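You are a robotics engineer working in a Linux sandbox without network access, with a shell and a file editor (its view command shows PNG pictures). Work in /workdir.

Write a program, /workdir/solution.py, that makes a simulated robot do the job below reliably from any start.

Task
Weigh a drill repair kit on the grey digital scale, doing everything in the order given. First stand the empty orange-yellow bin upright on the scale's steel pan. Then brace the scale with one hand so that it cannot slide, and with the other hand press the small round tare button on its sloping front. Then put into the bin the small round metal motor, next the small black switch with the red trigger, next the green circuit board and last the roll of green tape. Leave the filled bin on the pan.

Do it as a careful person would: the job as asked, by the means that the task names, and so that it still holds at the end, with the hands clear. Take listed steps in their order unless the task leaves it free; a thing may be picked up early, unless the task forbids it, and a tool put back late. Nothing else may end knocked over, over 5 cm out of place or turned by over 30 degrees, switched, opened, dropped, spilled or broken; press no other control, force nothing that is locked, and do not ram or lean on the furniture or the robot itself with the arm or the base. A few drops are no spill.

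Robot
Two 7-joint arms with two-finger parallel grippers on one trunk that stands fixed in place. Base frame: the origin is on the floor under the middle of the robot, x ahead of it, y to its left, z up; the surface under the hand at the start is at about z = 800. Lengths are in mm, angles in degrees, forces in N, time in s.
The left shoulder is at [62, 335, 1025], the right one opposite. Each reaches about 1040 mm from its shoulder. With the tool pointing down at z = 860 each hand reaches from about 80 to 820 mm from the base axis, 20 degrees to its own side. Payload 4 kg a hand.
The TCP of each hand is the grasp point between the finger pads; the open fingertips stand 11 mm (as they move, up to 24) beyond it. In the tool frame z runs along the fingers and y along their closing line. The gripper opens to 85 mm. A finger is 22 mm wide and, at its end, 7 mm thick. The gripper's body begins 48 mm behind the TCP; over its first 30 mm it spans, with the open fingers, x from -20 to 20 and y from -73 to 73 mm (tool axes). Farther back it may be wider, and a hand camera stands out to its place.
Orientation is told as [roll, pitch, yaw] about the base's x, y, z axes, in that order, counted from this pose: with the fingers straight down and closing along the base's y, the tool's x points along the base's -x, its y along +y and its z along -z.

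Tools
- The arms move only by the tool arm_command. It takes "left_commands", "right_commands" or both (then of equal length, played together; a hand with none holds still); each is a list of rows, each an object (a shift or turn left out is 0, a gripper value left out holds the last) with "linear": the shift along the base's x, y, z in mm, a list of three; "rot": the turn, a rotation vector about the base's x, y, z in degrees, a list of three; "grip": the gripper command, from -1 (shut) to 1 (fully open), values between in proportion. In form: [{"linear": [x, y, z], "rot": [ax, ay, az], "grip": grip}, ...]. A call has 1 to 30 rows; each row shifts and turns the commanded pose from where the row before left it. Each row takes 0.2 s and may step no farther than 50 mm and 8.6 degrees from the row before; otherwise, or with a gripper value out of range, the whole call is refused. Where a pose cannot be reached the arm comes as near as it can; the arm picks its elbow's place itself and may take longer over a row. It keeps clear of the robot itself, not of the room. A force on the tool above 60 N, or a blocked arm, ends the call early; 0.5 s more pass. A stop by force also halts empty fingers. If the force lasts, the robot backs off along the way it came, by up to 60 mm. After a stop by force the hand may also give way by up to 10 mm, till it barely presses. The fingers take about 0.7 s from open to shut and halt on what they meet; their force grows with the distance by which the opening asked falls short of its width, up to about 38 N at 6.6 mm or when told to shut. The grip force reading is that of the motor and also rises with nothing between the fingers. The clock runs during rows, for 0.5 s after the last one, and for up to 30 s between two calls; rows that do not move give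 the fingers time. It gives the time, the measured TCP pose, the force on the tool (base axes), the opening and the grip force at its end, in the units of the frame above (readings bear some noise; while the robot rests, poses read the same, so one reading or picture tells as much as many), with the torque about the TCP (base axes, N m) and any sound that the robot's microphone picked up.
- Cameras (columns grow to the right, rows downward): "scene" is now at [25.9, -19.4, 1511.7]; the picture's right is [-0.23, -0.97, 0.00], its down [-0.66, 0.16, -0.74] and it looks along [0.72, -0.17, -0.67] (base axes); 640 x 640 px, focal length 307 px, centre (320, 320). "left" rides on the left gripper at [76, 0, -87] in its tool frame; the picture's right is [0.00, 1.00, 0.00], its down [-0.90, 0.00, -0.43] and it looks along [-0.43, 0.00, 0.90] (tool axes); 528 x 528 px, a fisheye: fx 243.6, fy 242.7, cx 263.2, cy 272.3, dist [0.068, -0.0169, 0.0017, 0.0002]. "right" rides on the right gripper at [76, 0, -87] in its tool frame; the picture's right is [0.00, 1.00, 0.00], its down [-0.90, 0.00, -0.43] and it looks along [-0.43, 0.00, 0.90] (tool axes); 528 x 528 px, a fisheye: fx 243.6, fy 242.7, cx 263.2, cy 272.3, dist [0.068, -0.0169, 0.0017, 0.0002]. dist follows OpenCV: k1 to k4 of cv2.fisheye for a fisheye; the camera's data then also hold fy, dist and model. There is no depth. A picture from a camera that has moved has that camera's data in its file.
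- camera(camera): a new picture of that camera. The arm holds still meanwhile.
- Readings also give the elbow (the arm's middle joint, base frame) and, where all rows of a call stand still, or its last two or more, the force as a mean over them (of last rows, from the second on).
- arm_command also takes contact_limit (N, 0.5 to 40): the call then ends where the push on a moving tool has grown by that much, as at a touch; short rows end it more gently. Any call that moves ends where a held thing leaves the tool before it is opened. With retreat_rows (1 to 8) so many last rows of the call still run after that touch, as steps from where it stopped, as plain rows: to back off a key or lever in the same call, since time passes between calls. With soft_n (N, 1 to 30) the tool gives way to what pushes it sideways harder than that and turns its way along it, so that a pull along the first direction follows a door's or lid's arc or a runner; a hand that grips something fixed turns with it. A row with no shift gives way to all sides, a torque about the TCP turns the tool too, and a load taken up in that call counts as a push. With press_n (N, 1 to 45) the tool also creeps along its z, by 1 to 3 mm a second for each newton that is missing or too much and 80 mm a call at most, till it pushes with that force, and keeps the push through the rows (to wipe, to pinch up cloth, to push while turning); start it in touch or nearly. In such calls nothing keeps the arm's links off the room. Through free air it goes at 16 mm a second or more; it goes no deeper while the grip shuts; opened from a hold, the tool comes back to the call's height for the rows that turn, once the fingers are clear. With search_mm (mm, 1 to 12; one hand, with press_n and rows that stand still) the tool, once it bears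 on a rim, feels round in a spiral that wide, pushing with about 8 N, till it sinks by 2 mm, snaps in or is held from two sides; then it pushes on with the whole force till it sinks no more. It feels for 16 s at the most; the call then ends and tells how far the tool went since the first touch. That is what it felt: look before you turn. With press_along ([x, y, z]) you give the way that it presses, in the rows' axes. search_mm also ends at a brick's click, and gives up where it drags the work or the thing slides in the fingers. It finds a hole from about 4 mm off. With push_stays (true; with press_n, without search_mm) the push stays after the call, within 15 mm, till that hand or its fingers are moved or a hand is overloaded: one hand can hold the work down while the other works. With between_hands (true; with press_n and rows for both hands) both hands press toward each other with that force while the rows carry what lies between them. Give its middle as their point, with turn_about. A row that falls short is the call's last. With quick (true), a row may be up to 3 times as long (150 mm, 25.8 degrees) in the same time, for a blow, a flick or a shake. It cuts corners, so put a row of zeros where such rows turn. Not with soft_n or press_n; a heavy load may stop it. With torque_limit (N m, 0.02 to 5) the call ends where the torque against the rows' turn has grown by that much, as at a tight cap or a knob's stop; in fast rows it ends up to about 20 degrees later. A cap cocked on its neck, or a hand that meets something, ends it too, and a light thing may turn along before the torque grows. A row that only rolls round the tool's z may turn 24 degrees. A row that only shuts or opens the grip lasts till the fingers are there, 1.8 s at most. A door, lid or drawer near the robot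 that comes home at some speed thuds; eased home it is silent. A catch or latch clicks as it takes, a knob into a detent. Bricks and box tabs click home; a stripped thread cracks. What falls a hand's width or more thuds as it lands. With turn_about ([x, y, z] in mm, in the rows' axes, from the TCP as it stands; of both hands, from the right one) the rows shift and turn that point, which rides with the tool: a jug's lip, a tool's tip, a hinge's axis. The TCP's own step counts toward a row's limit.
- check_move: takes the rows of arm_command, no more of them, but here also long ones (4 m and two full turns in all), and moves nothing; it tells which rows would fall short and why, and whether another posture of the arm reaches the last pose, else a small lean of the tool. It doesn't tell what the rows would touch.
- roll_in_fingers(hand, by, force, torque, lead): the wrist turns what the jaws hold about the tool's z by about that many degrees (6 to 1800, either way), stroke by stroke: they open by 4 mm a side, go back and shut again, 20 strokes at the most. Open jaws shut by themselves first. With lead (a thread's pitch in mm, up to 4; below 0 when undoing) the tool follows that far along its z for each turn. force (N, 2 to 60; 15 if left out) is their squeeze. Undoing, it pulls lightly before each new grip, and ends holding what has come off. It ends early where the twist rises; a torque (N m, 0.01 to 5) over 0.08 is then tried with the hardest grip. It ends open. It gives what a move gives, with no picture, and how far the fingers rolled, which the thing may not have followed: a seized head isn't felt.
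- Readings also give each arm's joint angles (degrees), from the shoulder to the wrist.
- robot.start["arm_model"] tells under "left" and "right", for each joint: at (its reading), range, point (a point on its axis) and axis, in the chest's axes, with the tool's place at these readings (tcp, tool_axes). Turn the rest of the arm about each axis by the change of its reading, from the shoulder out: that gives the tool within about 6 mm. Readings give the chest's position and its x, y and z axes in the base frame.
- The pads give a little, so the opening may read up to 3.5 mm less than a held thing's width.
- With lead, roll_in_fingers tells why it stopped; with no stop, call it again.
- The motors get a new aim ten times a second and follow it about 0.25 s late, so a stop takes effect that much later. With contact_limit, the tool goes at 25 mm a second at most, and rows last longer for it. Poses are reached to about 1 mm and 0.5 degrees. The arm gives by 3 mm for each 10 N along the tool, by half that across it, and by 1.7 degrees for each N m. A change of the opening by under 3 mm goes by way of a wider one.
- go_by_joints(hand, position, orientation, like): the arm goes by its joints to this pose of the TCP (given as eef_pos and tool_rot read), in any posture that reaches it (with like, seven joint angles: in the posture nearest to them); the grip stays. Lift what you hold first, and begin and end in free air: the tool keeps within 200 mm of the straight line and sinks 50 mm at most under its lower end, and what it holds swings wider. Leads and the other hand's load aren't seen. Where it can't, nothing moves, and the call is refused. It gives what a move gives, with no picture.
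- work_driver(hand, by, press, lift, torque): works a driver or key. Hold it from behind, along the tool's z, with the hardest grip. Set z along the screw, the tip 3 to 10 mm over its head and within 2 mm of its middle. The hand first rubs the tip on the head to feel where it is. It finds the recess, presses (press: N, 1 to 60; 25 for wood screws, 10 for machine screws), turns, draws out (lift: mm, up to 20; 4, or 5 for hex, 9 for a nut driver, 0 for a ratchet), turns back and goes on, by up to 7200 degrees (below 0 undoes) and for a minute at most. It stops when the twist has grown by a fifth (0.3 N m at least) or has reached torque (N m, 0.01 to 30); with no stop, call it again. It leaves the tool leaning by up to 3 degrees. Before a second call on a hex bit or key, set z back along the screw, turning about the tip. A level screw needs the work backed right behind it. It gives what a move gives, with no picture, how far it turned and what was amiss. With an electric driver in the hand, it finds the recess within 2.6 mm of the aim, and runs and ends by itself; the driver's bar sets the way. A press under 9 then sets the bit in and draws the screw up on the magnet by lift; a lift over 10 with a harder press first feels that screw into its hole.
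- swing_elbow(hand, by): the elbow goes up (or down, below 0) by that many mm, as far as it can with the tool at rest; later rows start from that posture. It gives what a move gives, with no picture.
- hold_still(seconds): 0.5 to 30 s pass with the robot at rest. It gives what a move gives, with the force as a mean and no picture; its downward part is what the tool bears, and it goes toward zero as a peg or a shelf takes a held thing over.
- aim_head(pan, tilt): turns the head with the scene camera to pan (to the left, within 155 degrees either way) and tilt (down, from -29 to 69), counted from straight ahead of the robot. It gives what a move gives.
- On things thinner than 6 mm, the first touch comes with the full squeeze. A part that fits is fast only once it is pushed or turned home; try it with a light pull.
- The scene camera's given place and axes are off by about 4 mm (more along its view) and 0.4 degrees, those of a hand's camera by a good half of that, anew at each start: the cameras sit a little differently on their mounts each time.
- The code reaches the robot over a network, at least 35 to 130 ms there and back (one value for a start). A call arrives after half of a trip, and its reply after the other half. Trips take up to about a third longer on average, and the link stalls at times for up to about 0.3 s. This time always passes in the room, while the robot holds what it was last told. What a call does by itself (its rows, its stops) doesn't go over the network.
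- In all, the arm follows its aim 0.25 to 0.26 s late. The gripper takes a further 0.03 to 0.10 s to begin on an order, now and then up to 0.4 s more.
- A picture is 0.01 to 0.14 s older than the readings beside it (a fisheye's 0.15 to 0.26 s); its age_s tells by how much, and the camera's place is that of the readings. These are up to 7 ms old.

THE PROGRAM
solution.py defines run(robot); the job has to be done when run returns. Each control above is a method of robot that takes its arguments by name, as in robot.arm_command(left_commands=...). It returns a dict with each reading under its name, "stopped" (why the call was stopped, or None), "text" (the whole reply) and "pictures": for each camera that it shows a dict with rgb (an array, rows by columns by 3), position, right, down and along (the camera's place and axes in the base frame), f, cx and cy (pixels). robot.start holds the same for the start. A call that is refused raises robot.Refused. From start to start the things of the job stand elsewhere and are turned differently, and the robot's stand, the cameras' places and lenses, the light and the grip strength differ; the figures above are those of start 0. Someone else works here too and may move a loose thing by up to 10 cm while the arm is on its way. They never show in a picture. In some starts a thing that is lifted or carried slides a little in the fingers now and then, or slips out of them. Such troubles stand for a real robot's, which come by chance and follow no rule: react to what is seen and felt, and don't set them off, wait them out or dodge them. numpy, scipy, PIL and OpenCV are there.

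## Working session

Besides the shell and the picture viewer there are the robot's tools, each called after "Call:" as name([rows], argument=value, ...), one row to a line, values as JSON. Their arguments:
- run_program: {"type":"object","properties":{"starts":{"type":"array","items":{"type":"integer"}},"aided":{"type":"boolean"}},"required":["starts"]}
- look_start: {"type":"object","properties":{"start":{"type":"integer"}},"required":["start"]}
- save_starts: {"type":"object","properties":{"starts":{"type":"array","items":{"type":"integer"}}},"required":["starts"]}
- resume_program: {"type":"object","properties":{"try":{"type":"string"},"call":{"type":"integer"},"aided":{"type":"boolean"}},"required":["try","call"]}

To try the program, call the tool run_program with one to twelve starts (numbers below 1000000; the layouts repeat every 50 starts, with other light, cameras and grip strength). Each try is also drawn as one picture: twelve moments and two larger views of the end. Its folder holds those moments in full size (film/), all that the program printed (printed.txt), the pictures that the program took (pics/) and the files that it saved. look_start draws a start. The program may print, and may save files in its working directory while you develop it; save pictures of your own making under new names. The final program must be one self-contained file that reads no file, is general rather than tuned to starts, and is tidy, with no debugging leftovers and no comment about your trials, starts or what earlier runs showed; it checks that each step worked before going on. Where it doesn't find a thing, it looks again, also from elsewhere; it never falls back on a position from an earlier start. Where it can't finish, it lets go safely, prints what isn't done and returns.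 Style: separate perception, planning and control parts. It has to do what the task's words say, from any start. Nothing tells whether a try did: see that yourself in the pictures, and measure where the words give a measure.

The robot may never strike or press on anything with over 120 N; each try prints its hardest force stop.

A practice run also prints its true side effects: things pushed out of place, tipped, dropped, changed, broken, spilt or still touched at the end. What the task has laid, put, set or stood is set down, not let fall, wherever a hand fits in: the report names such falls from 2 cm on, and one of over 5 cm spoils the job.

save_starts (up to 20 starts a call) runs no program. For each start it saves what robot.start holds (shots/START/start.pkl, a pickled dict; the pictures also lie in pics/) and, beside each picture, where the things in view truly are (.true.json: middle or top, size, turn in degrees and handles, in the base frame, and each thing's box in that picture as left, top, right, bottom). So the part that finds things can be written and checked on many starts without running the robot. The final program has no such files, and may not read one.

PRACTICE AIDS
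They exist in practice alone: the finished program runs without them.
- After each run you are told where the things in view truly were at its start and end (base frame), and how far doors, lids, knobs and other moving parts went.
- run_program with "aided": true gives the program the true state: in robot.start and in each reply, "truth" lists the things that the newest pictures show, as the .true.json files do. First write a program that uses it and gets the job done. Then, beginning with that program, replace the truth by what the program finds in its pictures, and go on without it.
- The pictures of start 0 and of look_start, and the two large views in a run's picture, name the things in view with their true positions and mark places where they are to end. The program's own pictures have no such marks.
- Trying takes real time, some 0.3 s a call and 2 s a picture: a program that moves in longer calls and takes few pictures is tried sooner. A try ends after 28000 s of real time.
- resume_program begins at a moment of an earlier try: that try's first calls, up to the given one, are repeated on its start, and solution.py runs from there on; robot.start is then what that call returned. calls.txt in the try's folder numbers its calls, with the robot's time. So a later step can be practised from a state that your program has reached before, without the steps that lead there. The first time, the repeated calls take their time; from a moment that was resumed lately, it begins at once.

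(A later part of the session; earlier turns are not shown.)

```bash
cd /workdir/dev && wc -l *.py *.sh && cat p0_head.py
```

```text
   23 avg.py
   38 base.py
   26 crops.py
   11 crops2.py
    8 data.py
   21 ev.py
   40 ev_fit.py
   26 ev_prop.py
   14 ev_survey.py
   23 geo.py
   14 lay.py
   13 mont.py
  186 p0_head.py
  306 p1_see.py
   18 p1_truth.py
  347 p2_plan.py
  108 p3_control.py
  249 p4_job.py
   45 spy.py
   30 tplan.py
    1 mk_aided.sh
 1547 total
"""Weighs a drill repair kit: bin on the pan, tare with the scale braced, four parts into the bin.

Lengths are in mm, angles in degrees, forces in N; places are in the robot's base frame.
The file has five parts: models of the things, perception, planning, control and the job.
"""
import itertools
from collections import namedtuple

import cv2
import numpy as np
from scipy.optimize import minimize
from scipy.spatial.transform import Rotation, Slerp

# =====================================================================================
# Models: geometry of the things and of the robot
# =====================================================================================

TABLE = 800.0
UP = np.array([0.0, 0.0, 1.0])
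HANDS = ("left", "right")
SIDE = {"left": 1.0, "right": -1.0}


def wrap(angle):
    return (angle + 180.0) % 360.0 - 180.0


def unit(vector):
    return vector / (np.linalg.norm(vector, axis=-1, keepdims=True) + 1e-9)


def level(heading):
    """Horizontal unit vector(s) with that heading."""
    angle = np.radians(heading)
    return np.stack([np.cos(angle), np.sin(angle), np.zeros_like(angle)], axis=-1)


def turned(points, yaw):
    """Points turned about the vertical."""
    points = np.asarray(points, float)
    return (points[..., :1] * level(yaw) + points[..., 1:2] * level(np.add(yaw, 90.0))
            + points[..., 2:] * UP)


def tool_axes(heading, tilt):
    """Tool axes (as columns): the camera's side faces `heading` and the fingers lean that way by `tilt`."""
    heading, tilt = np.broadcast_arrays(np.asarray(heading, float), np.radians(tilt))
    ahead, cos, sin = level(heading), np.cos(tilt)[..., None], np.sin(tilt)[..., None]
    x, z = ahead * cos + UP * sin, ahead * sin - UP * cos
    return np.stack([x, np.cross(z, x), z], axis=-1)


ToolPose = namedtuple("ToolPose", "at heading tilt")


class Block(namedtuple("Block", "x y half_x half_y low high top side form rise", defaults=("", "", "box", 0.0))):
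    """A piece of a thing: a box, an upright drum or a lying roller, with the materials of its top and sides.

    The top of a box may rise along x; `high` is then its height at the upper end.
    """

    def rings(self):
        """The two end outlines whose hull is the block."""
        if self.form == "box":
            across = np.array([[1.0, 1.0], [-1.0, 1.0], [-1.0, -1.0], [1.0, -1.0]])
        else:
            across = level(np.arange(0.0, 360.0, 15.0))[:, :2]
        one = np.ones(len(across))
        if self.form == "roller":
            middle, radius = (self.low + self.high) / 2, (self.high - self.low) / 2
            return [np.column_stack([one * (self.x + end * self.half_x), self.y + across[:, 0] * self.half_y,
                                     middle + across[:, 1] * radius]) for end in (-1, 1)]
        flat = across * [self.half_x, self.half_y] + [self.x, self.y]
        top = self.high + self.rise * self.half_x * (across[:, 0] - 1)
        return [np.column_stack([flat, z]) for z in (np.minimum(self.low, top), top)]


# Where the fingers take a thing: the point between the pads, the heading of the hand (None: any),
# the width there and how high the fingertips stay above the surface under the thing.
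Grip = namedtuple("Grip", "x y z heading width tips")

# One way in which a thing can rest: the height of its main face, what it looks like (from the bottom up),
# the turn after which it looks the same again (0: any), the room it takes and where to grip it.
Shape = namedtuple("Shape", "name face looks period bulk grips")


class Thing:
    """A shape resting on a level surface, with its own origin at `at` and turned by `yaw`."""

    def __init__(self, shape, at, yaw, score=0.0):
        self.shape, self.at, self.yaw, self.score = shape, np.array(at, float), float(wrap(yaw)), score

    def to_base(self, points):
        return self.at + turned(points, self.yaw)

    def to_own(self, points):
        return turned(np.asarray(points, float) - self.at, -self.yaw)

    def prisms(self, blocks=None):
        """Blocks as rows of x, y, yaw, half sizes, corner radius, rise and top in the base frame."""
        return np.array([[*self.to_base([b.x, b.y, 0.0])[:2], self.yaw, b.half_x, b.half_y,
                          b.half_x if b.form == "drum" else 0.0, b.rise, self.at[2] + b.high]
                         for b in (self.shape.bulk if blocks is None else blocks)])


BIN_HALF, BIN_HEIGHT, BIN_WALL = np.array([100.0, 70.0]), 50.0, 3.0
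BIN = Shape("bin", BIN_HEIGHT,
            [Block(0, 0, *BIN_HALF, 0, 46, "orange", "orange"), Block(0, 0, *BIN_HALF + 2, 46, BIN_HEIGHT, "orange", "orange")],
            180, [Block(0, 0, *BIN_HALF, 0, BIN_HEIGHT)],
            [grip for side in (-1, 1) for tips in (22, 31) for share in (0, -0.25, 0.25, -0.5, 0.5)
             for grip in (Grip(100 * share, side * 68.5, 40, 0, BIN_WALL, tips),
                          Grip(side * 98.5, 70 * share, 40, 90, BIN_WALL, tips))])


def bin_walls(height, thickness):
    """The bin's two short walls and its two long ones, thickened outward."""
    x, y = BIN_HALF - BIN_WALL + thickness / 2
    return ([Block(side * x, 0, thickness / 2, y + thickness / 2, 0, height) for side in (-1, 1)]
            + [Block(0, side * y, x + thickness / 2, thickness / 2, 0, height) for side in (-1, 1)])


MOTOR = Shape("motor", 57,
              [Block(0, 0, 18.5, 18.5, 0, 50, "steel", "steel", "drum"), Block(0, 0, 17.3, 17.3, 57, 57, "metal", "metal", "drum")]
              + [Block(x, y, 2 + abs(y) / 6, 2 + abs(x) / 6, 57, 57, "iron", "iron") for x, y in ((12, 0), (0, 12), (-12, 0), (0, -12))]
              + [Block(0, 0, 5.5, 5.5, 66, 77, "iron", "iron", "drum")],
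              90, [Block(0, 0, 19, 19, 0, 70, form="drum")], [Grip(0, 0, 42, None, 38, 28)])
SWITCH = Shape("switch", 18,
               [Block(32.5, 4, 6, 14, 3, 15, "red", "red"), Block(0, 0.5, 16.5, 20.5, 0, 18, "dark", "dark"),
                Block(-2, 4, 11, 13, 18, 18, "label", "label")],
               360, [Block(11, 0, 28, 22, 0, 18)], [Grip(0, 0, 12, 0, 42, tips) for tips in (4, 8)])
BOARD = Shape("board", 6,
              [Block(0, 0, 35, 23, 0, 2, "green", "green"), Block(0.5, 0, 4.5, 20.5, 2, 4, "gold", "gold"),
               Block(23, -11.5, 8, 7, 2, 4, "gold", "gold"), Block(-20, 0, 12.5, 20, 2, 17, "fins", "fins")],
              360, [Block(0, 0, 35, 23, 0, 18)], [Grip(-20, 0, 12, 0, 40, 6)])
TAPE = Shape("tape", 19,
             [Block(0, 0, 31, 31, 0, 19, "green", "green", "drum"), Block(0, 0, 21, 21, 19, 19, "gold", "gold", "drum"),
              Block(0, 0, 17.5, 17.5, 19, 19, "hole", "hole", "drum")],
             0, [Block(0, 0, 31, 31, 0, 19, form="drum")], [Grip(0, 0, 12, None, 62, tips) for tips in (4, 8)])
PARTS = {"motor": [MOTOR], "switch": [SWITCH], "board": [BOARD], "tape": [TAPE]}

# The scale's own frame lies on the table under the pan's middle; x points to its back, y to its left.
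PAN_HALF, PAN_HEIGHT = np.array([114.0, 158.0]), 105.0
SLOPE = np.radians(31.0)
BUTTON = np.array([-165.0, -60.0, 66.0])
BUTTON_AXIS = np.array([np.sin(SLOPE), 0.0, -np.cos(SLOPE)])
DIGITS = np.array([120.0, 0.0, 381.0])
HOUSING = [Block(0, 0, 120, 150, 12, 88, "paint", "shade"), Block(-160, 0, 40, 150, 12, 88, "paint", "shade", rise=np.tan(SLOPE))]
PAN = Block(0, 0, *PAN_HALF, 98, PAN_HEIGHT, "pan", "pan")
MAST = [Block(137, 0, 13, 13, 88, 330, "paint", "paint", "drum"), Block(140, 0, 24, 88, 320, 420)]
SCALE = Shape("scale", PAN_HEIGHT, HOUSING + [MAST[0]._replace(high=150), PAN], 360, [PAN] + HOUSING, [])
KEY = Shape("button", BUTTON[2], [Block(0, 0, 8, 8.5, 68, 71, "iron", "iron", "drum", np.tan(SLOPE))], 360, [], [])


def slope_point(x, y):
    """The point of the scale's sloping front above (x, y), in the scale's frame."""
    return np.array([x, y, 40.0 + (x + 200.0) * np.tan(SLOPE)])


UPPER_ARM, FOREARM, HAND_LENGTH, FULL_OPENING = 420.8, 314.3, 309.5, 85.0


def shoulder(hand):
    return np.array([62.0, 332.0 * SIDE[hand], 1025.0])


def tip_reach(opening):
    """How far the fingertips stand beyond the TCP."""
    return np.sqrt(57.15 ** 2 - (opening / 2 - 4.9) ** 2) - 32.5


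def hand_balls(opening):
    """The hand up to the wrist as balls in the tool frame: rows of x, y, z and radius."""
    tip, pad = tip_reach(opening), opening / 2
    knuckle_y, knuckle_z = np.interp(opening, [0, 50, 85], [55, 62, 62]), np.interp(opening, [0, 85], [-60, -86])
    rods = [((0, 0, -120), (0, 0, -200), 39, 4), ((0, 0, -225), (0, 0, -HAND_LENGTH), 47, 3),
            ((0, -22, -68), (0, 22, -68), 20, 3), ((0, -22, -90), (0, 22, -90), 21, 3),
            ((58, 0, -112), (82, 0, -99), 22, 2), ((68, -30, -154), (68, 30, -154), 18, 4)]
    for s, f in itertools.product((-1, 1), (-1, 1)):
        rods += [((s * 8, f * (pad + 3.5), tip - 3), (s * 8, f * (pad + 3.5), tip - 36), 3.5, 6),
                 ((s * 4, f * (pad + 6.5), tip - 11), (s * 4, f * (pad + 6.5), tip - 40), 6, 4),
                 ((s * 6, f * (pad + 24), tip - 48), (s * 6, f * knuckle_y, knuckle_z), 7.5, 7),
                 ((s * 12.5, f * (pad + 8), tip - 50), (s * 12.5, f * 13, -77), 7, 5)]
    return np.vstack([np.column_stack([np.linspace(a, b, count), np.full(count, radius)])
                      for a, b, radius, count in rods])
```

```bash
cd /workdir/dev && cat p1_see.py
```

```text
# =====================================================================================
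# Perception: each thing is drawn as the camera would see it and compared with the picture
# =====================================================================================

# Rough colours of the materials, which only serve to draw the edges that are expected between them.
COLOURS = {"bench": (110, 110, 110), "orange": (240, 150, 30), "green": (50, 150, 70), "red": (210, 40, 40),
           "gold": (210, 180, 110), "dark": (35, 35, 35), "label": (170, 170, 170), "fins": (170, 170, 170),
           "hole": (50, 50, 50), "metal": (190, 190, 190), "steel": (70, 70, 70), "iron": (60, 60, 60),
           "paint": (170, 170, 170), "shade": (150, 150, 150), "pan": (250, 250, 250)}
MATERIALS = list(COLOURS)
TELLING = {"orange", "green", "red", "gold"}
FOUND, SURE, SCALE_FOUND = 0.0, 0.45, 0.0


def ramp(value, start, end):
    return np.clip((value - start) / (end - start), 0.0, 1.0).astype(np.float32)


def blurred(image, sigma):
    return cv2.GaussianBlur(image, (0, 0), sigma)


class Picture:
    """One picture with its camera, and the pixels of it that neither the lens's rim nor a hand hides."""

    def __init__(self, data, hands):
        self.rgb, self.eye = np.ascontiguousarray(data["rgb"], np.uint8), np.array(data["position"], float)
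        self.axes = np.array([data["right"], data["down"], data["along"]], float)
        self.focal, self.centre = np.array([data["f"], data.get("fy", data["f"])]), np.array([data["cx"], data["cy"]])
        self.dist = data.get("dist")
        self.clear = np.full(self.rgb.shape[:2], 255, np.uint8)
        if self.dist is not None:
            rows, columns = np.indices(self.clear.shape)
            self.clear[np.hypot(columns - self.centre[0], rows - self.centre[1]) > 1.13 * self.focal[0]] = 0
        ranges = np.linalg.norm(hands[:, :3] - self.eye, axis=1)
        ahead = (hands[:, :3] - self.eye) @ self.axes[2] > 0.3 * ranges
        for pixel, radius in zip(self.project(hands[ahead, :3]), (self.focal[0] * (hands[:, 3] + 1.5) / ranges)[ahead]):
            cv2.circle(self.clear, pixel.round().astype(int).tolist(), int(radius + 1), 0, -1)
        self.clear = cv2.morphologyEx(self.clear, cv2.MORPH_OPEN, np.ones((11, 11), np.uint8))

    def project(self, points):
        seen = (points - self.eye) @ self.axes.T
        off_axis = np.hypot(seen[..., 0], seen[..., 1]) + 1e-9
        angle = np.arctan2(off_axis, seen[..., 2])
        if self.dist is None:
            spread = np.tan(np.minimum(angle, 1.5))
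        else:
            spread = angle * np.polyval([*self.dist[::-1], 1.0], angle ** 2)
        return seen[..., :2] * (spread / off_axis)[..., None] * self.focal + self.centre

    def cast(self, points, height):
        """Where the lines of sight through the points meet a level plane."""
        sight = np.asarray(points) - self.eye
        return self.eye + sight * (height - self.eye[2]) / np.minimum(sight[..., 2:], -1.0)

    def faces(self, point):
        """Whether a point lies well within the camera's field and is looked down on."""
        sight = unit(point - self.eye)
        return sight @ self.axes[2] > 0.45 and sight[2] < -0.4

    def pixel_size(self, point):
        return np.linalg.norm(point - self.eye) / self.focal[0]

    def from_above(self, middle, half, grain):
        """The picture laid flat on the level plane through `middle` (rows along x), and how far each cell is seen."""
        steps = grain * np.arange(-int(half / grain), int(half / grain) + 1)
        points = middle + np.stack(np.broadcast_arrays(steps[:, None], steps, 0.0), axis=-1)
        pixels = self.project(points).astype(np.float32)
        coarser = grain / self.pixel_size(middle)
        rgb = cv2.remap(blurred(self.rgb, 0.4 * coarser) if coarser > 1.3 else self.rgb, pixels, None, cv2.INTER_LINEAR)
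        return rgb.astype(np.float32), cv2.remap(self.clear, pixels, None, cv2.INTER_NEAREST).astype(np.float32) / 255

    def bench_colour(self, middle, half):
        """The usual grey around a place, which gives the picture's brightness and colour cast there."""
        rgb, seen = self.from_above(middle, half, half / 30)
        greys = rgb[(seen > 0) & (np.ptp(rgb, axis=2) < 0.4 * rgb.max(axis=2))]
        if len(greys) < 50:
            return np.full(3, 110.0, np.float32)
        order = np.argsort(greys.sum(axis=1))
        return greys[order[len(order) // 2:3 * len(order) // 4]].mean(axis=0)


def edge_field(rgb, softness):
    """Edges as two maps, the cosine and sine of twice their direction, and their steepness."""
    shades = blurred(np.log(rgb + 40.0), softness)
    dx, dy = (cv2.Sobel(shades, cv2.CV_32F, *order, scale=softness / 8) for order in ((1, 0), (0, 1)))
    xx, yy, xy = (dx * dx).mean(axis=2), (dy * dy).mean(axis=2), (dx * dy).mean(axis=2)
    power = xx + yy
    return np.dstack([xx - yy, 2 * xy]) / (0.5 * power + blurred(power, 2.5 * softness) + 0.012 ** 2)[..., None], np.sqrt(power)


def material_maps(rgb, bench, steepness, softness):
    """For each material, how much each cell looks like it, from 0 to 1."""
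    red, green, blue = np.moveaxis(rgb * (bench.mean() / bench) ** 0.7, 2, 0)
    light, floor = (red + green + blue) / (3 * bench.mean()), 0.25 * bench.mean()
    maps = {"green": ramp((green - np.maximum(red, blue)) / (green + floor), 0.03, 0.15),
            "red": ramp((red - green - 2 * np.maximum(green - blue, 0)) / (red + floor), 0.1, 0.3),
            "gold": ramp((np.minimum(red, green) - blue) / (red + floor), 0.06, 0.18) * ramp(red / (green + 1), 0.75, 0.95)}
    maps["orange"] = ramp((np.minimum(red, 2 * green) - blue) / (red + floor), 0.25, 0.45) * (1 - maps["red"]) * ramp(red / (green + 1), 0.9, 1.0)
    grey = 1 - np.maximum.reduce([maps["green"], maps["red"], maps["orange"]])
    busy = ramp(blurred(steepness, 2.5 * softness), 0.012, 0.04)
    unlike_bench = np.maximum(busy, ramp(np.abs(np.log(light + 0.01)), 0.15, 0.5))
    maps.update(dark=grey * ramp(light, 0.9, 0.6), label=grey * ramp(light, 0.5, 0.9), fins=grey * unlike_bench,
                hole=1 - maps["green"], metal=grey * unlike_bench, steel=unlike_bench,
                iron=grey * ramp(rgb.mean(axis=2) / (blurred(rgb.mean(axis=2), 4 * softness + 2) + 1), 1.15, 0.85))
    maps["bench"] = np.maximum(grey * ramp(light, 0.35, 0.6) * ramp(steepness, 0.06, 0.02), maps["orange"])
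    return maps


def draw(picture, thing, half, grain):
    """The thing as it would look in a flat view about its own place: a map of materials and one of colours."""
    count, height = int(half / grain), thing.at[2] + thing.shape.face
    labels = np.zeros((2 * count + 1, 2 * count + 1), np.uint8)
    colours = np.full(labels.shape + (3,), COLOURS["bench"], np.uint8)
    for block in thing.shape.looks:
        cells = (picture.cast(thing.to_base(np.vstack(block.rings())), height) - thing.at)[:, 1::-1] / grain + count
        cells = np.clip(16 * cells, -1e6, 1e6).round().astype(np.int32)
        faces = [(cells, block.side)] + ([] if block.form == "roller" else [(cells[len(cells) // 2:], block.top)])
        for corners, material in faces:
            hull = cv2.convexHull(corners)
            cv2.fillConvexPoly(labels, hull, MATERIALS.index(material), cv2.LINE_8, 4)
            cv2.fillConvexPoly(colours, hull, COLOURS[material], cv2.LINE_8, 4)
    return labels, colours.astype(np.float32)


def match(picture, guess, reach, turns, grain, bench):
    """The best fit of a shape within `reach` of a guess, turned from it by one of `turns`, with its score."""
    shape = guess.shape
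    middle = guess.at + shape.face * UP
    outline = picture.cast(guess.to_base(np.vstack([ring for block in shape.looks for ring in block.rings()])), middle[2])
    softness = max(0.8, 0.6 * picture.pixel_size(middle) / grain)
    margin = int(2 * softness + 5 / grain) + 1
    half = min(np.linalg.norm(outline - middle, axis=1).max(), 330.0) + (margin + 2) * grain
    count = int(reach / grain)
    rgb, seen = picture.from_above(middle, (int(half / grain) + count + 0.5) * grain, grain)
    edges, steepness = edge_field(rgb, softness)
    maps = material_maps(rgb, bench, steepness, softness)
    if shape is BIN:
        maps["bench"] = 1 - maps["orange"]
        edges = edge_field(np.dstack([200 * maps["orange"]] * 3), softness)[0] / 2 + edges / 2
    elif shape is SCALE:
        maps, seen = {}, seen * (blurred(maps["orange"], 2) < 0.1)
    seen = cv2.erode(seen, np.ones((3, 3), np.uint8))

    def mean_over(weights, values, doubt):
        total = float(weights.sum())
        return (cv2.matchTemplate(*values, cv2.TM_CCORR) + 0.1 * total * doubt) / (
            cv2.matchTemplate(seen, weights, cv2.TM_CCORR) + 0.1 * total)

    best = None
    for turn in turns:
        labels, colours = draw(picture, Thing(shape, guess.at, guess.yaw + turn), half, grain)
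        lines = edge_field(colours, softness)[0]
        terms = {"edges": mean_over(np.linalg.norm(lines, axis=2), (edges * seen[..., None], lines), 0.0)}
        body = (labels > 0).astype(np.uint8)
        around = cv2.dilate(body, np.ones((2 * margin + 1,) * 2, np.uint8)) - cv2.dilate(body, np.ones((3, 3), np.uint8))
        for index in np.unique(labels):
            if MATERIALS[index] in maps:
                region = ((labels == index) if index else around).astype(np.float32)
                terms[MATERIALS[index]] = mean_over(region, (maps[MATERIALS[index]] * seen, region), 0.2)
        logs = [np.log(np.maximum(term, 0.02)) for term in terms.values()]
        score = np.exp((logs[0] + np.mean(logs[1:] or logs, axis=0)) / 2)
        cell = np.unravel_index(score.argmax(), score.shape)
        if best is None or score[cell] > best.score:
            best = Thing(shape, guess.at + [*grain * (np.array(cell) - count), 0.0], guess.yaw + turn, float(score[cell]))
            best.terms = {k: round(float(v[cell]), 2) for k, v in terms.items()}
    return best


def size_of(shape):
    return max(max(abs(block.x) + block.half_x, abs(block.y) + block.half_y) for block in shape.looks)


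def fit(picture, guess, reach, bench, swing=180.0):
    """Matches a shape near a guess, turned by up to `swing` either way: coarsely and, if that is promising, finely."""
    size = size_of(guess.shape)
    fine = max(size / 90, 0.6 * picture.pixel_size(guess.at), 0.8)
    coarse = max(fine, size / 30, min(size / 12, 2.5))
    swing = min(swing, guess.shape.period / 2)
    step = min(np.degrees(2.8 * coarse / size), swing)
    turns = np.linspace(-swing, swing, 2 * int(np.ceil(swing / step)) + 1) if swing else [0.0]
    found = match(picture, guess, reach, turns, coarse, bench)
    for grain, share in ((coarse, 0.33), (fine, 0.11)):
        if found.score > 0.25:
            found = match(picture, found, 3.5 * grain, np.unique(step * share * np.arange(-2, 3)), grain, bench)
    return found


def coloured_places(picture, shape, middle, radius, bench):
    """Guesses within `radius` of a point on a level surface: where the shape's colours meet, the best first."""
    size = size_of(shape)
    grain = max(3.0, size / 12)
    rgb, seen = picture.from_above(middle + 0.7 * shape.face * UP, radius + size, grain)
    maps = material_maps(rgb, bench, np.zeros_like(seen), 1.0)
    colours = {block.top for block in shape.looks} & TELLING
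    presence = np.prod([blurred(maps[name] * seen, 0.5 * size / grain) for name in colours], axis=0) ** (1 / len(colours))
    if shape is not BIN:
        presence -= blurred(presence, size / grain)
    peaks = np.argwhere((presence == cv2.dilate(presence, np.ones((9, 9), np.uint8))) & (presence > 0.01))
    shifts = grain * (peaks[np.argsort(-presence[tuple(peaks.T)])] - len(presence) // 2)
    return [Thing(shape, middle + [*shift, 0.0], 0.0) for shift in shifts if np.hypot(*shift) < radius]


def outlined_places(picture, shape, middle, radius, bench):
    """Guesses for a shape without a telling colour: its best match in each tile of the surface, the best first."""
    reach = max(0.14 * (picture.eye[2] - middle[2] - shape.face), 20.0)
    steps = 2 * reach * np.arange(-np.ceil(radius / reach / 2), np.ceil(radius / reach / 2) + 1)
    turns = [0.0] if shape.period <= 90 else np.arange(0.0, shape.period, 30.0)
    tiles = [middle + [x, y, 0.0] for x, y in itertools.product(steps, steps) if np.hypot(x, y) < radius + reach / 2]
    found = [match(picture, Thing(shape, tile, 0.0), reach + 3, turns, max(2.5, picture.pixel_size(tile)), bench)
             for tile in tiles if picture.faces(tile)]
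    return sorted(found, key=lambda thing: -thing.score)


def covers(thing, point, margin=0.0):
    """Whether a point lies over or under a thing, give or take a margin."""
    return any(beside(np.asarray(point)[None], prism)[0][0] < margin for prism in thing.prisms())


def may_rest(picture, place, scale, others):
    """Whether a thing could be seen resting at this place: on the pan, or on free bench."""
    if place[2] > TABLE + PAN_HEIGHT / 2:
        return bool(np.all(np.abs(scale.to_own(place)[:2]) < PAN_HALF))
    sight = [picture.cast(place + 15 * UP, TABLE + height) for height in (15, 50, PAN_HEIGHT)]
    return not (any(covers(scale, point) for point in sight) or scale.to_own(place)[0] > 330
                or any(covers(thing, place, 6.0) for thing in others if thing.at[2] < TABLE + 20))


def find(picture, shapes, middle, radius, scale, others):
    """The thing within `radius` of a point on a level surface, resting in one of these shapes; or None."""
    bench, found = picture.bench_colour(middle, max(radius, 200.0)), []
    for shape in shapes:
        coloured = TELLING & {block.top for block in shape.looks}
        guesses = (coloured_places if coloured else outlined_places)(picture, shape, middle, radius, bench)
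        for guess in [guess for guess in guesses if may_rest(picture, guess.at, scale, others)][:4]:
            seen = fit(picture, guess, 0.8 * size_of(shape) + 8, bench)
            found += [seen] if may_rest(picture, seen.at, scale, others) else []
            if found and found[-1].score > SURE:
                return found[-1]
    best = max(found, key=lambda thing: thing.score, default=None)
    return best if best and best.score > FOUND else None


def find_again(picture, before, shapes, scale, others):
    """A thing that was seen before: at its place, or else not far from it; or None."""
    seen = fit(picture, before, 18.0, picture.bench_colour(before.at, 200.0), 20.0)
    if seen.score > SURE:
        return seen
    return max([thing for thing in (seen, find(picture, shapes, before.at, 140.0, scale, others))
                if thing and thing.score > FOUND], key=lambda thing: thing.score, default=None)


def distance_between(one, another):
    """How far a thing's outline has moved between two sightings."""
    if one.shape is not another.shape:
        return np.inf
    period = 0 if one.shape.grips and one.shape.grips[0].heading is None else one.shape.period
    turn = abs((one.yaw - another.yaw + period / 2) % period - period / 2) if period else 0.0
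    return np.linalg.norm(one.at - another.at) + np.radians(turn) * size_of(one.shape) / 2


def lit_digits(picture):
    """Patches of bright, greenish writing on a dark ground, each as its pixels; the clearest first."""
    rgb = picture.rgb.astype(np.float32)
    ground = cv2.morphologyEx(rgb[..., 1], cv2.MORPH_OPEN, np.ones((7, 7), np.uint8))
    greenish = blurred(rgb[..., 1] - (rgb[..., 0] + rgb[..., 2]) / 2, 1.5)
    lit = ((rgb[..., 1] > 1.8 * ground + 45) & (greenish > 5) & (picture.clear > 0)).astype(np.uint8)
    count, patches = cv2.connectedComponents(cv2.dilate(lit, np.ones((3, 7), np.uint8)))
    patches = [np.argwhere((patches == i) & (lit > 0)) for i in range(1, count)]
    return [patch[:, ::-1] for patch in sorted(patches, key=lambda patch: -greenish[tuple(patch.T)].sum()) if len(patch) > 8]


def find_scale(picture):
    """The scale, sought under each lit display that the head camera's picture shows; or None."""
    displays = []
    for patch in lit_digits(picture):
        sight = [*(patch.mean(axis=0) - picture.centre) / picture.focal, 1.0] @ picture.axes
        display = picture.cast(picture.eye + 100 * sight, TABLE + DIGITS[2])
        displays += [display] if 550 < np.hypot(*display[:2]) < 1400 else []
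    found = []
    for display, yaw in itertools.product(displays[:3], range(-60, 61, 20)):
        guess = Thing(SCALE, display - turned(DIGITS, yaw), yaw)
        found.append(match(picture, guess, 60.0, (-7, 0, 7), 7.0, picture.bench_colour(guess.at, 300.0)))
    return find_scale_again(picture, max(found, key=lambda thing: thing.score), 20.0) if found else None


def find_scale_again(picture, before, reach):
    seen = fit(picture, before, reach, picture.bench_colour(before.at, 300.0), 5.0 + reach / 8)
    return seen if seen.score > SCALE_FOUND else None


def find_button(picture, scale):
    """How far the tare button is from where the scale's pose puts it; or None."""
    guess = Thing(KEY, scale.to_base([*BUTTON[:2], 0.0]), scale.yaw)
    seen = fit(picture, guess, 22.0, picture.bench_colour(guess.at, 200.0), 0.0)
    return seen.at - guess.at if seen.score > FOUND else None


def display_width(picture, scale):
    """The width of the writing on the scale's display, or None if it is not seen."""
    ends = picture.project(scale.to_base(DIGITS + np.outer([1, -1], [0.0, 50.0, 0.0])))
    along = ends[1] - ends[0]
    lit = [patch for patch in lit_digits(picture) if np.linalg.norm(patch.mean(axis=0) - ends.mean(axis=0)) < 0.5 * np.linalg.norm(along)]
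    return 100.0 * np.ptp(np.vstack(lit) @ along) / (along @ along) if lit else None
```

```bash
cd /workdir/dev && cat p2_plan.py
```

```text
# =====================================================================================
# Planning: reach, clearance, grips, places and paths
# =====================================================================================

BARRED = 1e4
TILTS = (0, 10, 20, 27, 34, 41, 48, 55, -10, -20)
HOVER = 75.0
RELEASE_PLAY = 10.0

# A way to hold a thing: the grip, the hand's heading in the thing's frame, its tilt and the opening to arrive with.
Hold = namedtuple("Hold", "hand grip turn tilt opening cost")


def home(hand):
    """Where a hand waits: out of the scene camera's view of the bench and looking down on it."""
    return ToolPose(np.array([330.0, 370.0 * SIDE[hand], 1200.0]), -15.0 * SIDE[hand], 15.0)


def other(hand):
    return HANDS[1 - HANDS.index(hand)]


def raised(pose, by):
    return pose._replace(at=pose.at + by * UP)


def above(value, limit):
    return np.maximum(value - limit, 0.0)


def posture(hand, pose):
    """Joint angles with the elbow up, and the places of elbow and wrist."""
    axes = tool_axes(pose.heading, pose.tilt)
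    wrist = pose.at - HAND_LENGTH * axes[..., 2]
    arm = wrist - shoulder(hand)
    span = np.clip(np.linalg.norm(arm, axis=-1, keepdims=True), UPPER_ARM - FOREARM + 1, UPPER_ARM + FOREARM - 0.1)
    hinge = unit(np.cross(UP, arm))
    along = (UPPER_ARM ** 2 - FOREARM ** 2 + span ** 2) / (2 * span)
    upper = unit(arm) * along + np.cross(unit(arm), hinge) * np.sqrt(UPPER_ARM ** 2 - along ** 2)
    fore, fingers = unit(arm - upper), axes[..., 2]
    bend = unit(np.cross(fore, fingers))

    def angle(start, end, about):
        return np.degrees(np.arctan2(np.sum(np.cross(start, end) * about, -1), np.sum(start * end, -1)))

    side = SIDE[hand]
    joints = [-side * np.degrees(np.arctan2(arm[..., 1], arm[..., 0])), angle(UP, unit(upper), hinge),
              0.0 * span[..., 0], angle(unit(upper), fore, hinge), side * angle(hinge, bend, fore),
              angle(fore, fingers, bend), side * angle(bend, -axes[..., 1], fingers)]
    return np.stack(joints, axis=-1), shoulder(hand) + upper, wrist


def strain(hand, pose):
    """How awkward a pose is for an arm; BARRED where it is out of reach or swings out beside the bench."""
    joints, _, wrist = posture(hand, pose)
    span = np.linalg.norm(wrist - shoulder(hand), axis=-1)
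    twist, bend, roll = np.abs(joints[..., 4]), joints[..., 5], np.abs(joints[..., 6])
    outward = SIDE[hand] * wrist[..., 1] - np.maximum(SIDE[hand] * pose.at[..., 1], 335.0)
    cost = ((above(span, 700) / 18) ** 2 + (above(300, span) / 30) ** 2 + (above(twist, 50) / 30) ** 2
            + (above(30, bend) / 12) ** 2 + (above(bend, 100) / 8) ** 2 + (above(roll, 90) / 45) ** 2
            + (above(outward, 40) / 40) ** 2 + (above(np.abs(joints[..., 0]), 40) / 15) ** 2)
    barred = (span > 731) | (span < 256) | (twist > 125) | (bend > 113) | (roll > 166) | (outward > 110)
    return cost + BARRED * barred


def strain_with_hover(hand, pose):
    return np.maximum(strain(hand, pose), strain(hand, raised(pose, HOVER)))


def placed(balls, pose):
    """Balls of the tool frame in the base frame, for one pose or an array of them."""
    axes = tool_axes(pose.heading, pose.tilt)
    centres = np.asarray(pose.at)[..., None, :] + balls[:, :3] @ np.swapaxes(axes, -1, -2)
    return np.concatenate([centres, np.broadcast_to(balls[:, 3:], centres.shape[:-1] + (1,))], axis=-1)


def beside(balls, prism):
    """How far the balls' centres are from a prism's outline (below 0 inside it), and its top's height next to them."""
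    x, y, yaw, half_x, half_y, radius, rise, top = (prism[..., i, None] for i in range(8))
    dx, dy, cos, sin = balls[..., 0] - x, balls[..., 1] - y, np.cos(np.radians(yaw)), np.sin(np.radians(yaw))
    along = dx * cos + dy * sin
    u, v = np.abs(along) - (half_x - radius), np.abs(dy * cos - dx * sin) - (half_y - radius)
    flat = np.sqrt(np.maximum(u, 0) ** 2 + np.maximum(v, 0) ** 2) + np.minimum(np.maximum(u, v), 0) - radius
    return flat, (top + rise * np.clip(along - half_x, -2 * half_x, 0) if np.any(rise) else top)


def gap(balls, prism):
    """Least distance between a set of balls and a prism, which is taken to reach down to the floor."""
    flat, top = beside(balls, prism)
    over = balls[..., 2] - top
    distance = np.sqrt(np.maximum(flat, 0) ** 2 + np.maximum(over, 0) ** 2) + np.minimum(np.maximum(flat, over), 0)
    return np.min(distance - balls[..., 3], axis=-1)


def least_gap(balls, prisms):
    """Least distance from each set of balls to any of the prisms; beyond 30 mm it is not told apart."""
    flat = balls.reshape(-1, balls.shape[-2], 4)
    low, high = flat.min(axis=0), flat.max(axis=0)
    sweep = np.column_stack([(low + high)[:, :2] / 2, low[:, 2], low[:, 3]])
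    spread = np.linalg.norm((high - low)[:, :2], axis=1) / 2
    least = np.full(balls.shape[:-2], 30.0)
    for prism in prisms:
        away, top = beside(sweep, prism)[0] - spread, prism[7]
        near = np.maximum(away, sweep[:, 2] - top) - sweep[:, 3] < 30
        if near.any():
            least = np.minimum(least, gap(balls[..., near, :], prism))
    return least


def crowding(clearance):
    """Cost of passing something with so little room."""
    return (above(12.0, clearance) / 4) ** 2 + 10 * above(1.0, clearance)


def footprint(shape):
    """The foot of a shape as balls without radius, in its own frame."""
    bulk = shape.bulk[0]
    ring, middle = bulk.rings()[0], np.array([bulk.x, bulk.y, 0.0])
    if bulk.form != "drum":
        ring = np.vstack([np.linspace(a, b, 6, endpoint=False) for a, b in zip(ring, np.roll(ring, 1, 0))])
    points = np.vstack([ring, (ring[::3] + middle) / 2, middle])
    return np.column_stack([points, np.zeros(len(points))])


def grip_pose(grip, turn, tilt, at, yaw):
    """The tool's pose that holds a thing standing at `at`, turned by `yaw`."""
    lean = np.radians(tilt)[..., None]
    tip_height = grip.tips + 11.0 * np.abs(np.sin(lean))
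    ahead = np.maximum(grip.z - tip_height, 0) * np.tan(lean) - tip_reach(grip.width) * np.sin(lean)
    own = [grip.x, grip.y, 0.0] + (tip_height + tip_reach(grip.width) * np.cos(lean)) * UP + ahead * level(turn)
    return ToolPose(at + turned(own, yaw), np.add(yaw, turn), tilt)


def holding(hold, thing):
    return grip_pose(hold.grip, hold.turn, hold.tilt, thing.at, thing.yaw)


def load_balls(hold, shape):
    """The foot of a held thing as balls in the tool frame."""
    pose, foot = grip_pose(hold.grip, hold.turn, hold.tilt, np.zeros(3), 0.0), footprint(shape)
    return np.column_stack([(foot[:, :3] - pose.at) @ tool_axes(pose.heading, pose.tilt), foot[:, 3]])


def back_of_bench(scale, things):
    """Prisms for what stands tall: the scale's mast, and whatever lies behind the things and beside the scale."""
    depth = max([20.0] + [scale.to_own(thing.to_base(footprint(thing.shape)[:, :3]))[:, 0].max() + 25
                          for thing in things if thing.at[2] < TABLE + 20])
    return scale.prisms(MAST + [Block(depth + 200, -730, 200, 500, 0, 320), Block(400, 0, 200, 900, 0, 900)])


def possible_holds(thing, obstacles):
    """The ways to pick a thing up; of the turns about a round thing only the best is kept."""
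    holds = []
    for grip in thing.shape.grips:
        around = obstacles
        if thing.shape is BIN:
            across = bin_walls(BIN_HEIGHT - 6, BIN_WALL)
            around = np.vstack([obstacles, thing.prisms(across[:2] if grip.heading == 0 else across[2:])])
        turns = np.arange(0.0, 360.0, 15.0) if grip.heading is None else np.array([0.0, 180.0]) + grip.heading
        turn, tilt = np.meshgrid(turns, TILTS)
        pose = grip_pose(grip, turn, tilt, thing.at, thing.yaw)
        openings = [min(grip.width + play, FULL_OPENING) for play in (24.0, 13.0)]
        room = np.array([1.5 * i + crowding(least_gap(placed(hand_balls(opening), pose), around))
                         for i, opening in enumerate(openings)])
        shallow = (grip.tips - thing.shape.grips[0].tips) / 3
        for hand in HANDS:
            cost = room.min(axis=0) + strain_with_hover(hand, pose) + (tilt / 22) ** 2 + (tilt < 0) + shallow
            usable = cost < BARRED
            if grip.heading is None:
                usable &= np.arange(len(turns)) == cost.argmin(axis=1)[:, None]
            holds += [Hold(hand, grip, turn[i], tilt[i], openings[room.argmin(axis=0)[i]], cost[i])
                      for i in zip(*np.nonzero(usable))]
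    return sorted(holds, key=lambda hold: hold.cost)


def pan_places(scale):
    """Places for the bin wholly on the pan, each with the cost of filling it there."""
    yaws = np.concatenate([np.arange(-25.0, 26.0, 5.0) + 90, [-4.0, 0.0, 4.0]])
    x, y, yaw = (a.ravel() for a in np.meshgrid([0.0, -12.0, -24.0], [-24.0, -12.0, 0.0, 12.0, 24.0], yaws))
    middle = np.column_stack([x, y, np.full(len(x), PAN_HEIGHT)])
    corners = middle[:, None] + turned(BIN.bulk[0].rings()[0], yaw[:, None])
    margin = (PAN_HALF - np.abs(corners[..., :2])).min(axis=(1, 2))
    at, yaw = scale.to_base(middle), yaw + scale.yaw
    filling = np.min([strain_with_hover(hand, ToolPose(at + 30 * UP + 15 * level(yaw + way), yaw + way, tilt))
                      + (tilt / 15) ** 2 for hand in HANDS for way in (-90, 90) for tilt in range(0, 50, 4)], axis=0)
    cost = filling + (np.hypot(x, y) / 25) ** 2 + (above(20.0, margin) / 6) ** 2
    keep = margin > 6
    return np.tile(at[keep], (2, 1)), np.concatenate([yaw[keep], yaw[keep] + 180]), np.tile(cost[keep], 2)


def plan_bin(holds, scale):
    """The hold and the place on the pan that suit each other best, or None."""
    at, yaw, place_cost = pan_places(scale)
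    best, best_cost = None, BARRED
    for hold in holds:
        if hold.cost + place_cost.min() > best_cost:
            break
        off_middle = abs(hold.grip.x if hold.grip.heading == 0 else hold.grip.y)
        pose = grip_pose(hold.grip, hold.turn, hold.tilt, at, yaw)
        cost = hold.cost + (off_middle / 25) ** 2 + place_cost + strain_with_hover(hold.hand, pose)
        if cost.min() < best_cost:
            cost = cost + crowding(least_gap(placed(hand_balls(30.0), pose), scale.prisms(MAST)) - 10)
            i = cost.argmin()
            if cost[i] < best_cost:
                best, best_cost = (hold, Thing(BIN, at[i], yaw[i])), cost[i]
    return best


class Spots:
    """The ways to set one part down in the bin, with the room that the part and the hand then take."""

    def __init__(self, shape, holds, bin_, obstacles):
        bulk = shape.bulk[0]
        spare = BIN_HALF - BIN_WALL - min(bulk.half_x, bulk.half_y) - 2
        x, y = np.meshgrid(*(np.linspace(-half, half, int(half / 2.8) + 1) for half in spare))
        grid = bin_.to_base(np.column_stack([x.ravel(), y.ravel(), np.full(x.size, BIN_WALL)]))
        ways, costs = [], []
        for hold, yaw in self.promising(holds, bin_):
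            at = grid - turned([bulk.x, bulk.y, 0.0], yaw)
            pose = grip_pose(hold.grip, hold.turn, hold.tilt, at, yaw)
            balls = np.vstack([hand_balls(hold.grip.width + RELEASE_PLAY), load_balls(hold, shape)])
            clearance = least_gap(placed(balls, pose).astype(np.float32), obstacles.astype(np.float32))
            ways.append((hold, balls, at, yaw))
            costs.append(hold.cost + strain_with_hover(hold.hand, pose) + crowding(clearance))
        self.choices, self.cost, room = [], [], []
        costs = np.reshape(costs, (len(ways), len(grid)))
        for place, ranking in enumerate(np.argsort(costs, axis=0)[:3].T):
            for way in ranking[costs[ranking, place] < min(costs.min(initial=BARRED) + 20, BARRED)]:
                hold, balls, at, yaw = ways[way]
                self.choices.append((hold, Thing(shape, at[place], yaw)))
                self.cost.append(costs[way, place])
                room.append(placed(balls, holding(*self.choices[-1])))
        self.cost, self.room = np.array(self.cost), np.array(room, np.float32)
        self.bodies = np.array([thing.prisms()[0] for _, thing in self.choices], np.float32)

    @staticmethod
    def promising(holds, bin_):
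        """Pairs of a hold and the part's turn in the bin: for each heading of the hand, the best few."""
        headings = bin_.yaw + np.arange(0.0, 360.0, 22.5)
        askew = 1.5 * (np.arange(len(headings)) % 4 != 0)
        costs = np.reshape([hold.cost + askew + strain_with_hover(hold.hand, grip_pose(
            hold.grip, hold.turn, hold.tilt, bin_.at, headings - hold.turn)) for hold in holds], (-1, len(headings)))
        rank = np.argsort(np.argsort(costs, axis=0), axis=0)
        order = np.argsort((costs + 0.8 * rank).ravel())[:30]
        return [(holds[i], headings[j] - holds[i].turn) for i, j in zip(*np.unravel_index(order, costs.shape))
                if costs[i, j] < BARRED]


def plan_packing(spots, bin_):
    """One choice for each part, in their order, so that each hand clears the parts laid before."""
    known = {}

    def clash(part, rival, choice):
        if (part, rival, choice) not in known:
            clearance = (gap(spots[part].room, spots[rival].bodies[choice]) if rival < part
                         else gap(spots[rival].room[choice], spots[part].bodies))
            known[part, rival, choice] = crowding(clearance)
        return known[part, rival, choice]

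    corners = bin_.to_base(BIN.bulk[0].rings()[0] * 0.6)[:, :2]
    parts, best, best_cost = range(len(spots)), None, np.inf
    for seeds in itertools.permutations(corners, len(spots)):
        chosen = [int(np.argmin(s.cost + np.linalg.norm(s.bodies[:, :2] - seed, axis=1))) for s, seed in zip(spots, seeds)]
        for _, part in itertools.product(range(5), parts):
            chosen[part] = int(np.argmin(spots[part].cost + sum(clash(part, r, chosen[r]) for r in parts if r != part)))
        cost = sum(spots[p].cost[chosen[p]] + sum(clash(p, r, chosen[r])[chosen[p]] for r in range(p)) for p in parts)
        if cost < best_cost:
            best, best_cost = chosen, cost
    return [s.choices[i] for s, i in zip(spots, best)], best_cost


def touch_pose(point, direction, heading, tilt):
    """The pose in which the shut fingertips, coming along `direction`, meet a surface at `point`."""
    axes = tool_axes(heading, tilt)
    lean = direction @ axes
    corner = np.clip(lean[:2] / 0.35, -1, 1) * [9.0, 5.5]
    depth = np.abs(lean[:2]) @ ([11.0, 7.0] - np.abs(corner))
    return ToolPose(point - axes @ [*corner, tip_reach(0.0)] - depth * direction, heading, tilt)


def arm_balls(hand, pose):
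    """The shut hand and the forearm as balls in the base frame."""
    _, elbow, wrist = posture(hand, pose)
    forearm = np.column_stack([np.linspace(wrist, elbow, 6), np.full(6, 50.0)])
    return np.vstack([placed(hand_balls(0.0), pose), forearm])


def plan_tare(scale, obstacles):
    """The bracing hand with its pose on the housing, and the other hand's pose on the button; or None."""
    axis = turned(BUTTON_AXIS, scale.yaw)

    def options(hand, points, wanted, weight):
        found = []
        for point, turn, tilt in itertools.product(points, range(-60, 61, 10), range(0, 64, 7)):
            pose = touch_pose(scale.to_base(point), axis, scale.yaw + turn, tilt)
            fingers = tool_axes(pose.heading, tilt)[:, 2]
            if fingers @ axis > np.cos(np.radians(42)):
                cost = (strain_with_hover(hand, pose) + weight * (1 - fingers @ wanted) + (turn / 40) ** 2
                        + crowding(least_gap(placed(hand_balls(0.0), pose), obstacles) - 6))
                found.append((cost, pose))
        return [option for option in sorted(found, key=lambda option: option[0])[:30] if option[0] < BARRED]

    best, best_cost = None, BARRED
    for hand in HANDS:
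        rests = [slope_point(-172.0, y) for y in ((75.0, 110.0) if hand == "left" else (-125.0,))]
        presses = [(cost, pose, arm_balls(other(hand), pose)) for cost, pose in options(other(hand), [BUTTON], axis, 40)]
        for brace_cost, brace in options(hand, rests, -UP, 8):
            balls = arm_balls(hand, brace)[:, None]
            for press_cost, press, others in presses:
                if brace_cost + press_cost < best_cost:
                    apart = np.linalg.norm(balls[..., :3] - others[:, :3], axis=-1) - balls[..., 3] - others[:, 3]
                    cost = brace_cost + press_cost + (above(60.0, apart.min()) / 12) ** 2
                    if cost < best_cost:
                        best, best_cost = (hand, brace, press), cost
    return best


def plan_path(hand, start, goal, balls, low, tall):
    """Poses from start to goal: the wrist swings about the shoulder, over what is low and short of what is tall."""
    ends = []
    for pose in (start, goal):
        arm = posture(hand, pose)[2] - shoulder(hand)
        swing = np.degrees(np.arctan2(arm[1], arm[0]))
        ends.append([swing, np.hypot(*arm[:2]), wrap(pose.heading - swing), pose.tilt, pose.at[2]])
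    share = np.linspace(0.0, 1.0, 41)
    swing, radius, turn, tilt, height = (np.array(ends[0]) + share[:, None] * np.subtract(ends[1], ends[0])).T
    paths = []
    for pull_in in (0.0, 60.0, 120.0, 200.0):
        reach = radius - np.minimum(pull_in * np.sin(np.pi * share), above(radius, 260.0))
        at = shoulder(hand) + reach[:, None] * level(swing) + HAND_LENGTH * tool_axes(swing + turn, tilt)[..., 2]
        at[:, 2] = height
        room = placed(balls, ToolPose(at, swing + turn, tilt))
        floor = np.full(room.shape[:2], TABLE)
        for prism in low:
            flat, top = beside(room, prism)
            floor = np.where(flat - room[..., 3] < 22, np.maximum(floor, top), floor)
        needed = height + (floor + 16 - room[..., 2] + room[..., 3]).max(axis=1)
        travelled = np.concatenate([[0.0], np.cumsum(np.linalg.norm(np.diff(at[:, :2], axis=0), axis=1))])
        needed = (needed - 1.2 * above(np.abs(travelled[:, None] - travelled), 12.0)).max(axis=1)
        needed = np.maximum(needed, height)
        at[:, 2] = np.minimum(np.maximum.accumulate(needed), np.maximum.accumulate(needed[::-1])[::-1])
        clearance = least_gap(placed(balls, ToolPose(at, swing + turn, tilt)), tall)
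        paths.append((min(clearance.min(), 25.0, clearance[0] - 3, clearance[-1] - 3), -pull_in, at))
    at = max(paths, key=lambda path: path[:2])[2]
    return [ToolPose(*pose) for pose in zip(at, swing + turn, tilt)] + [goal]
```

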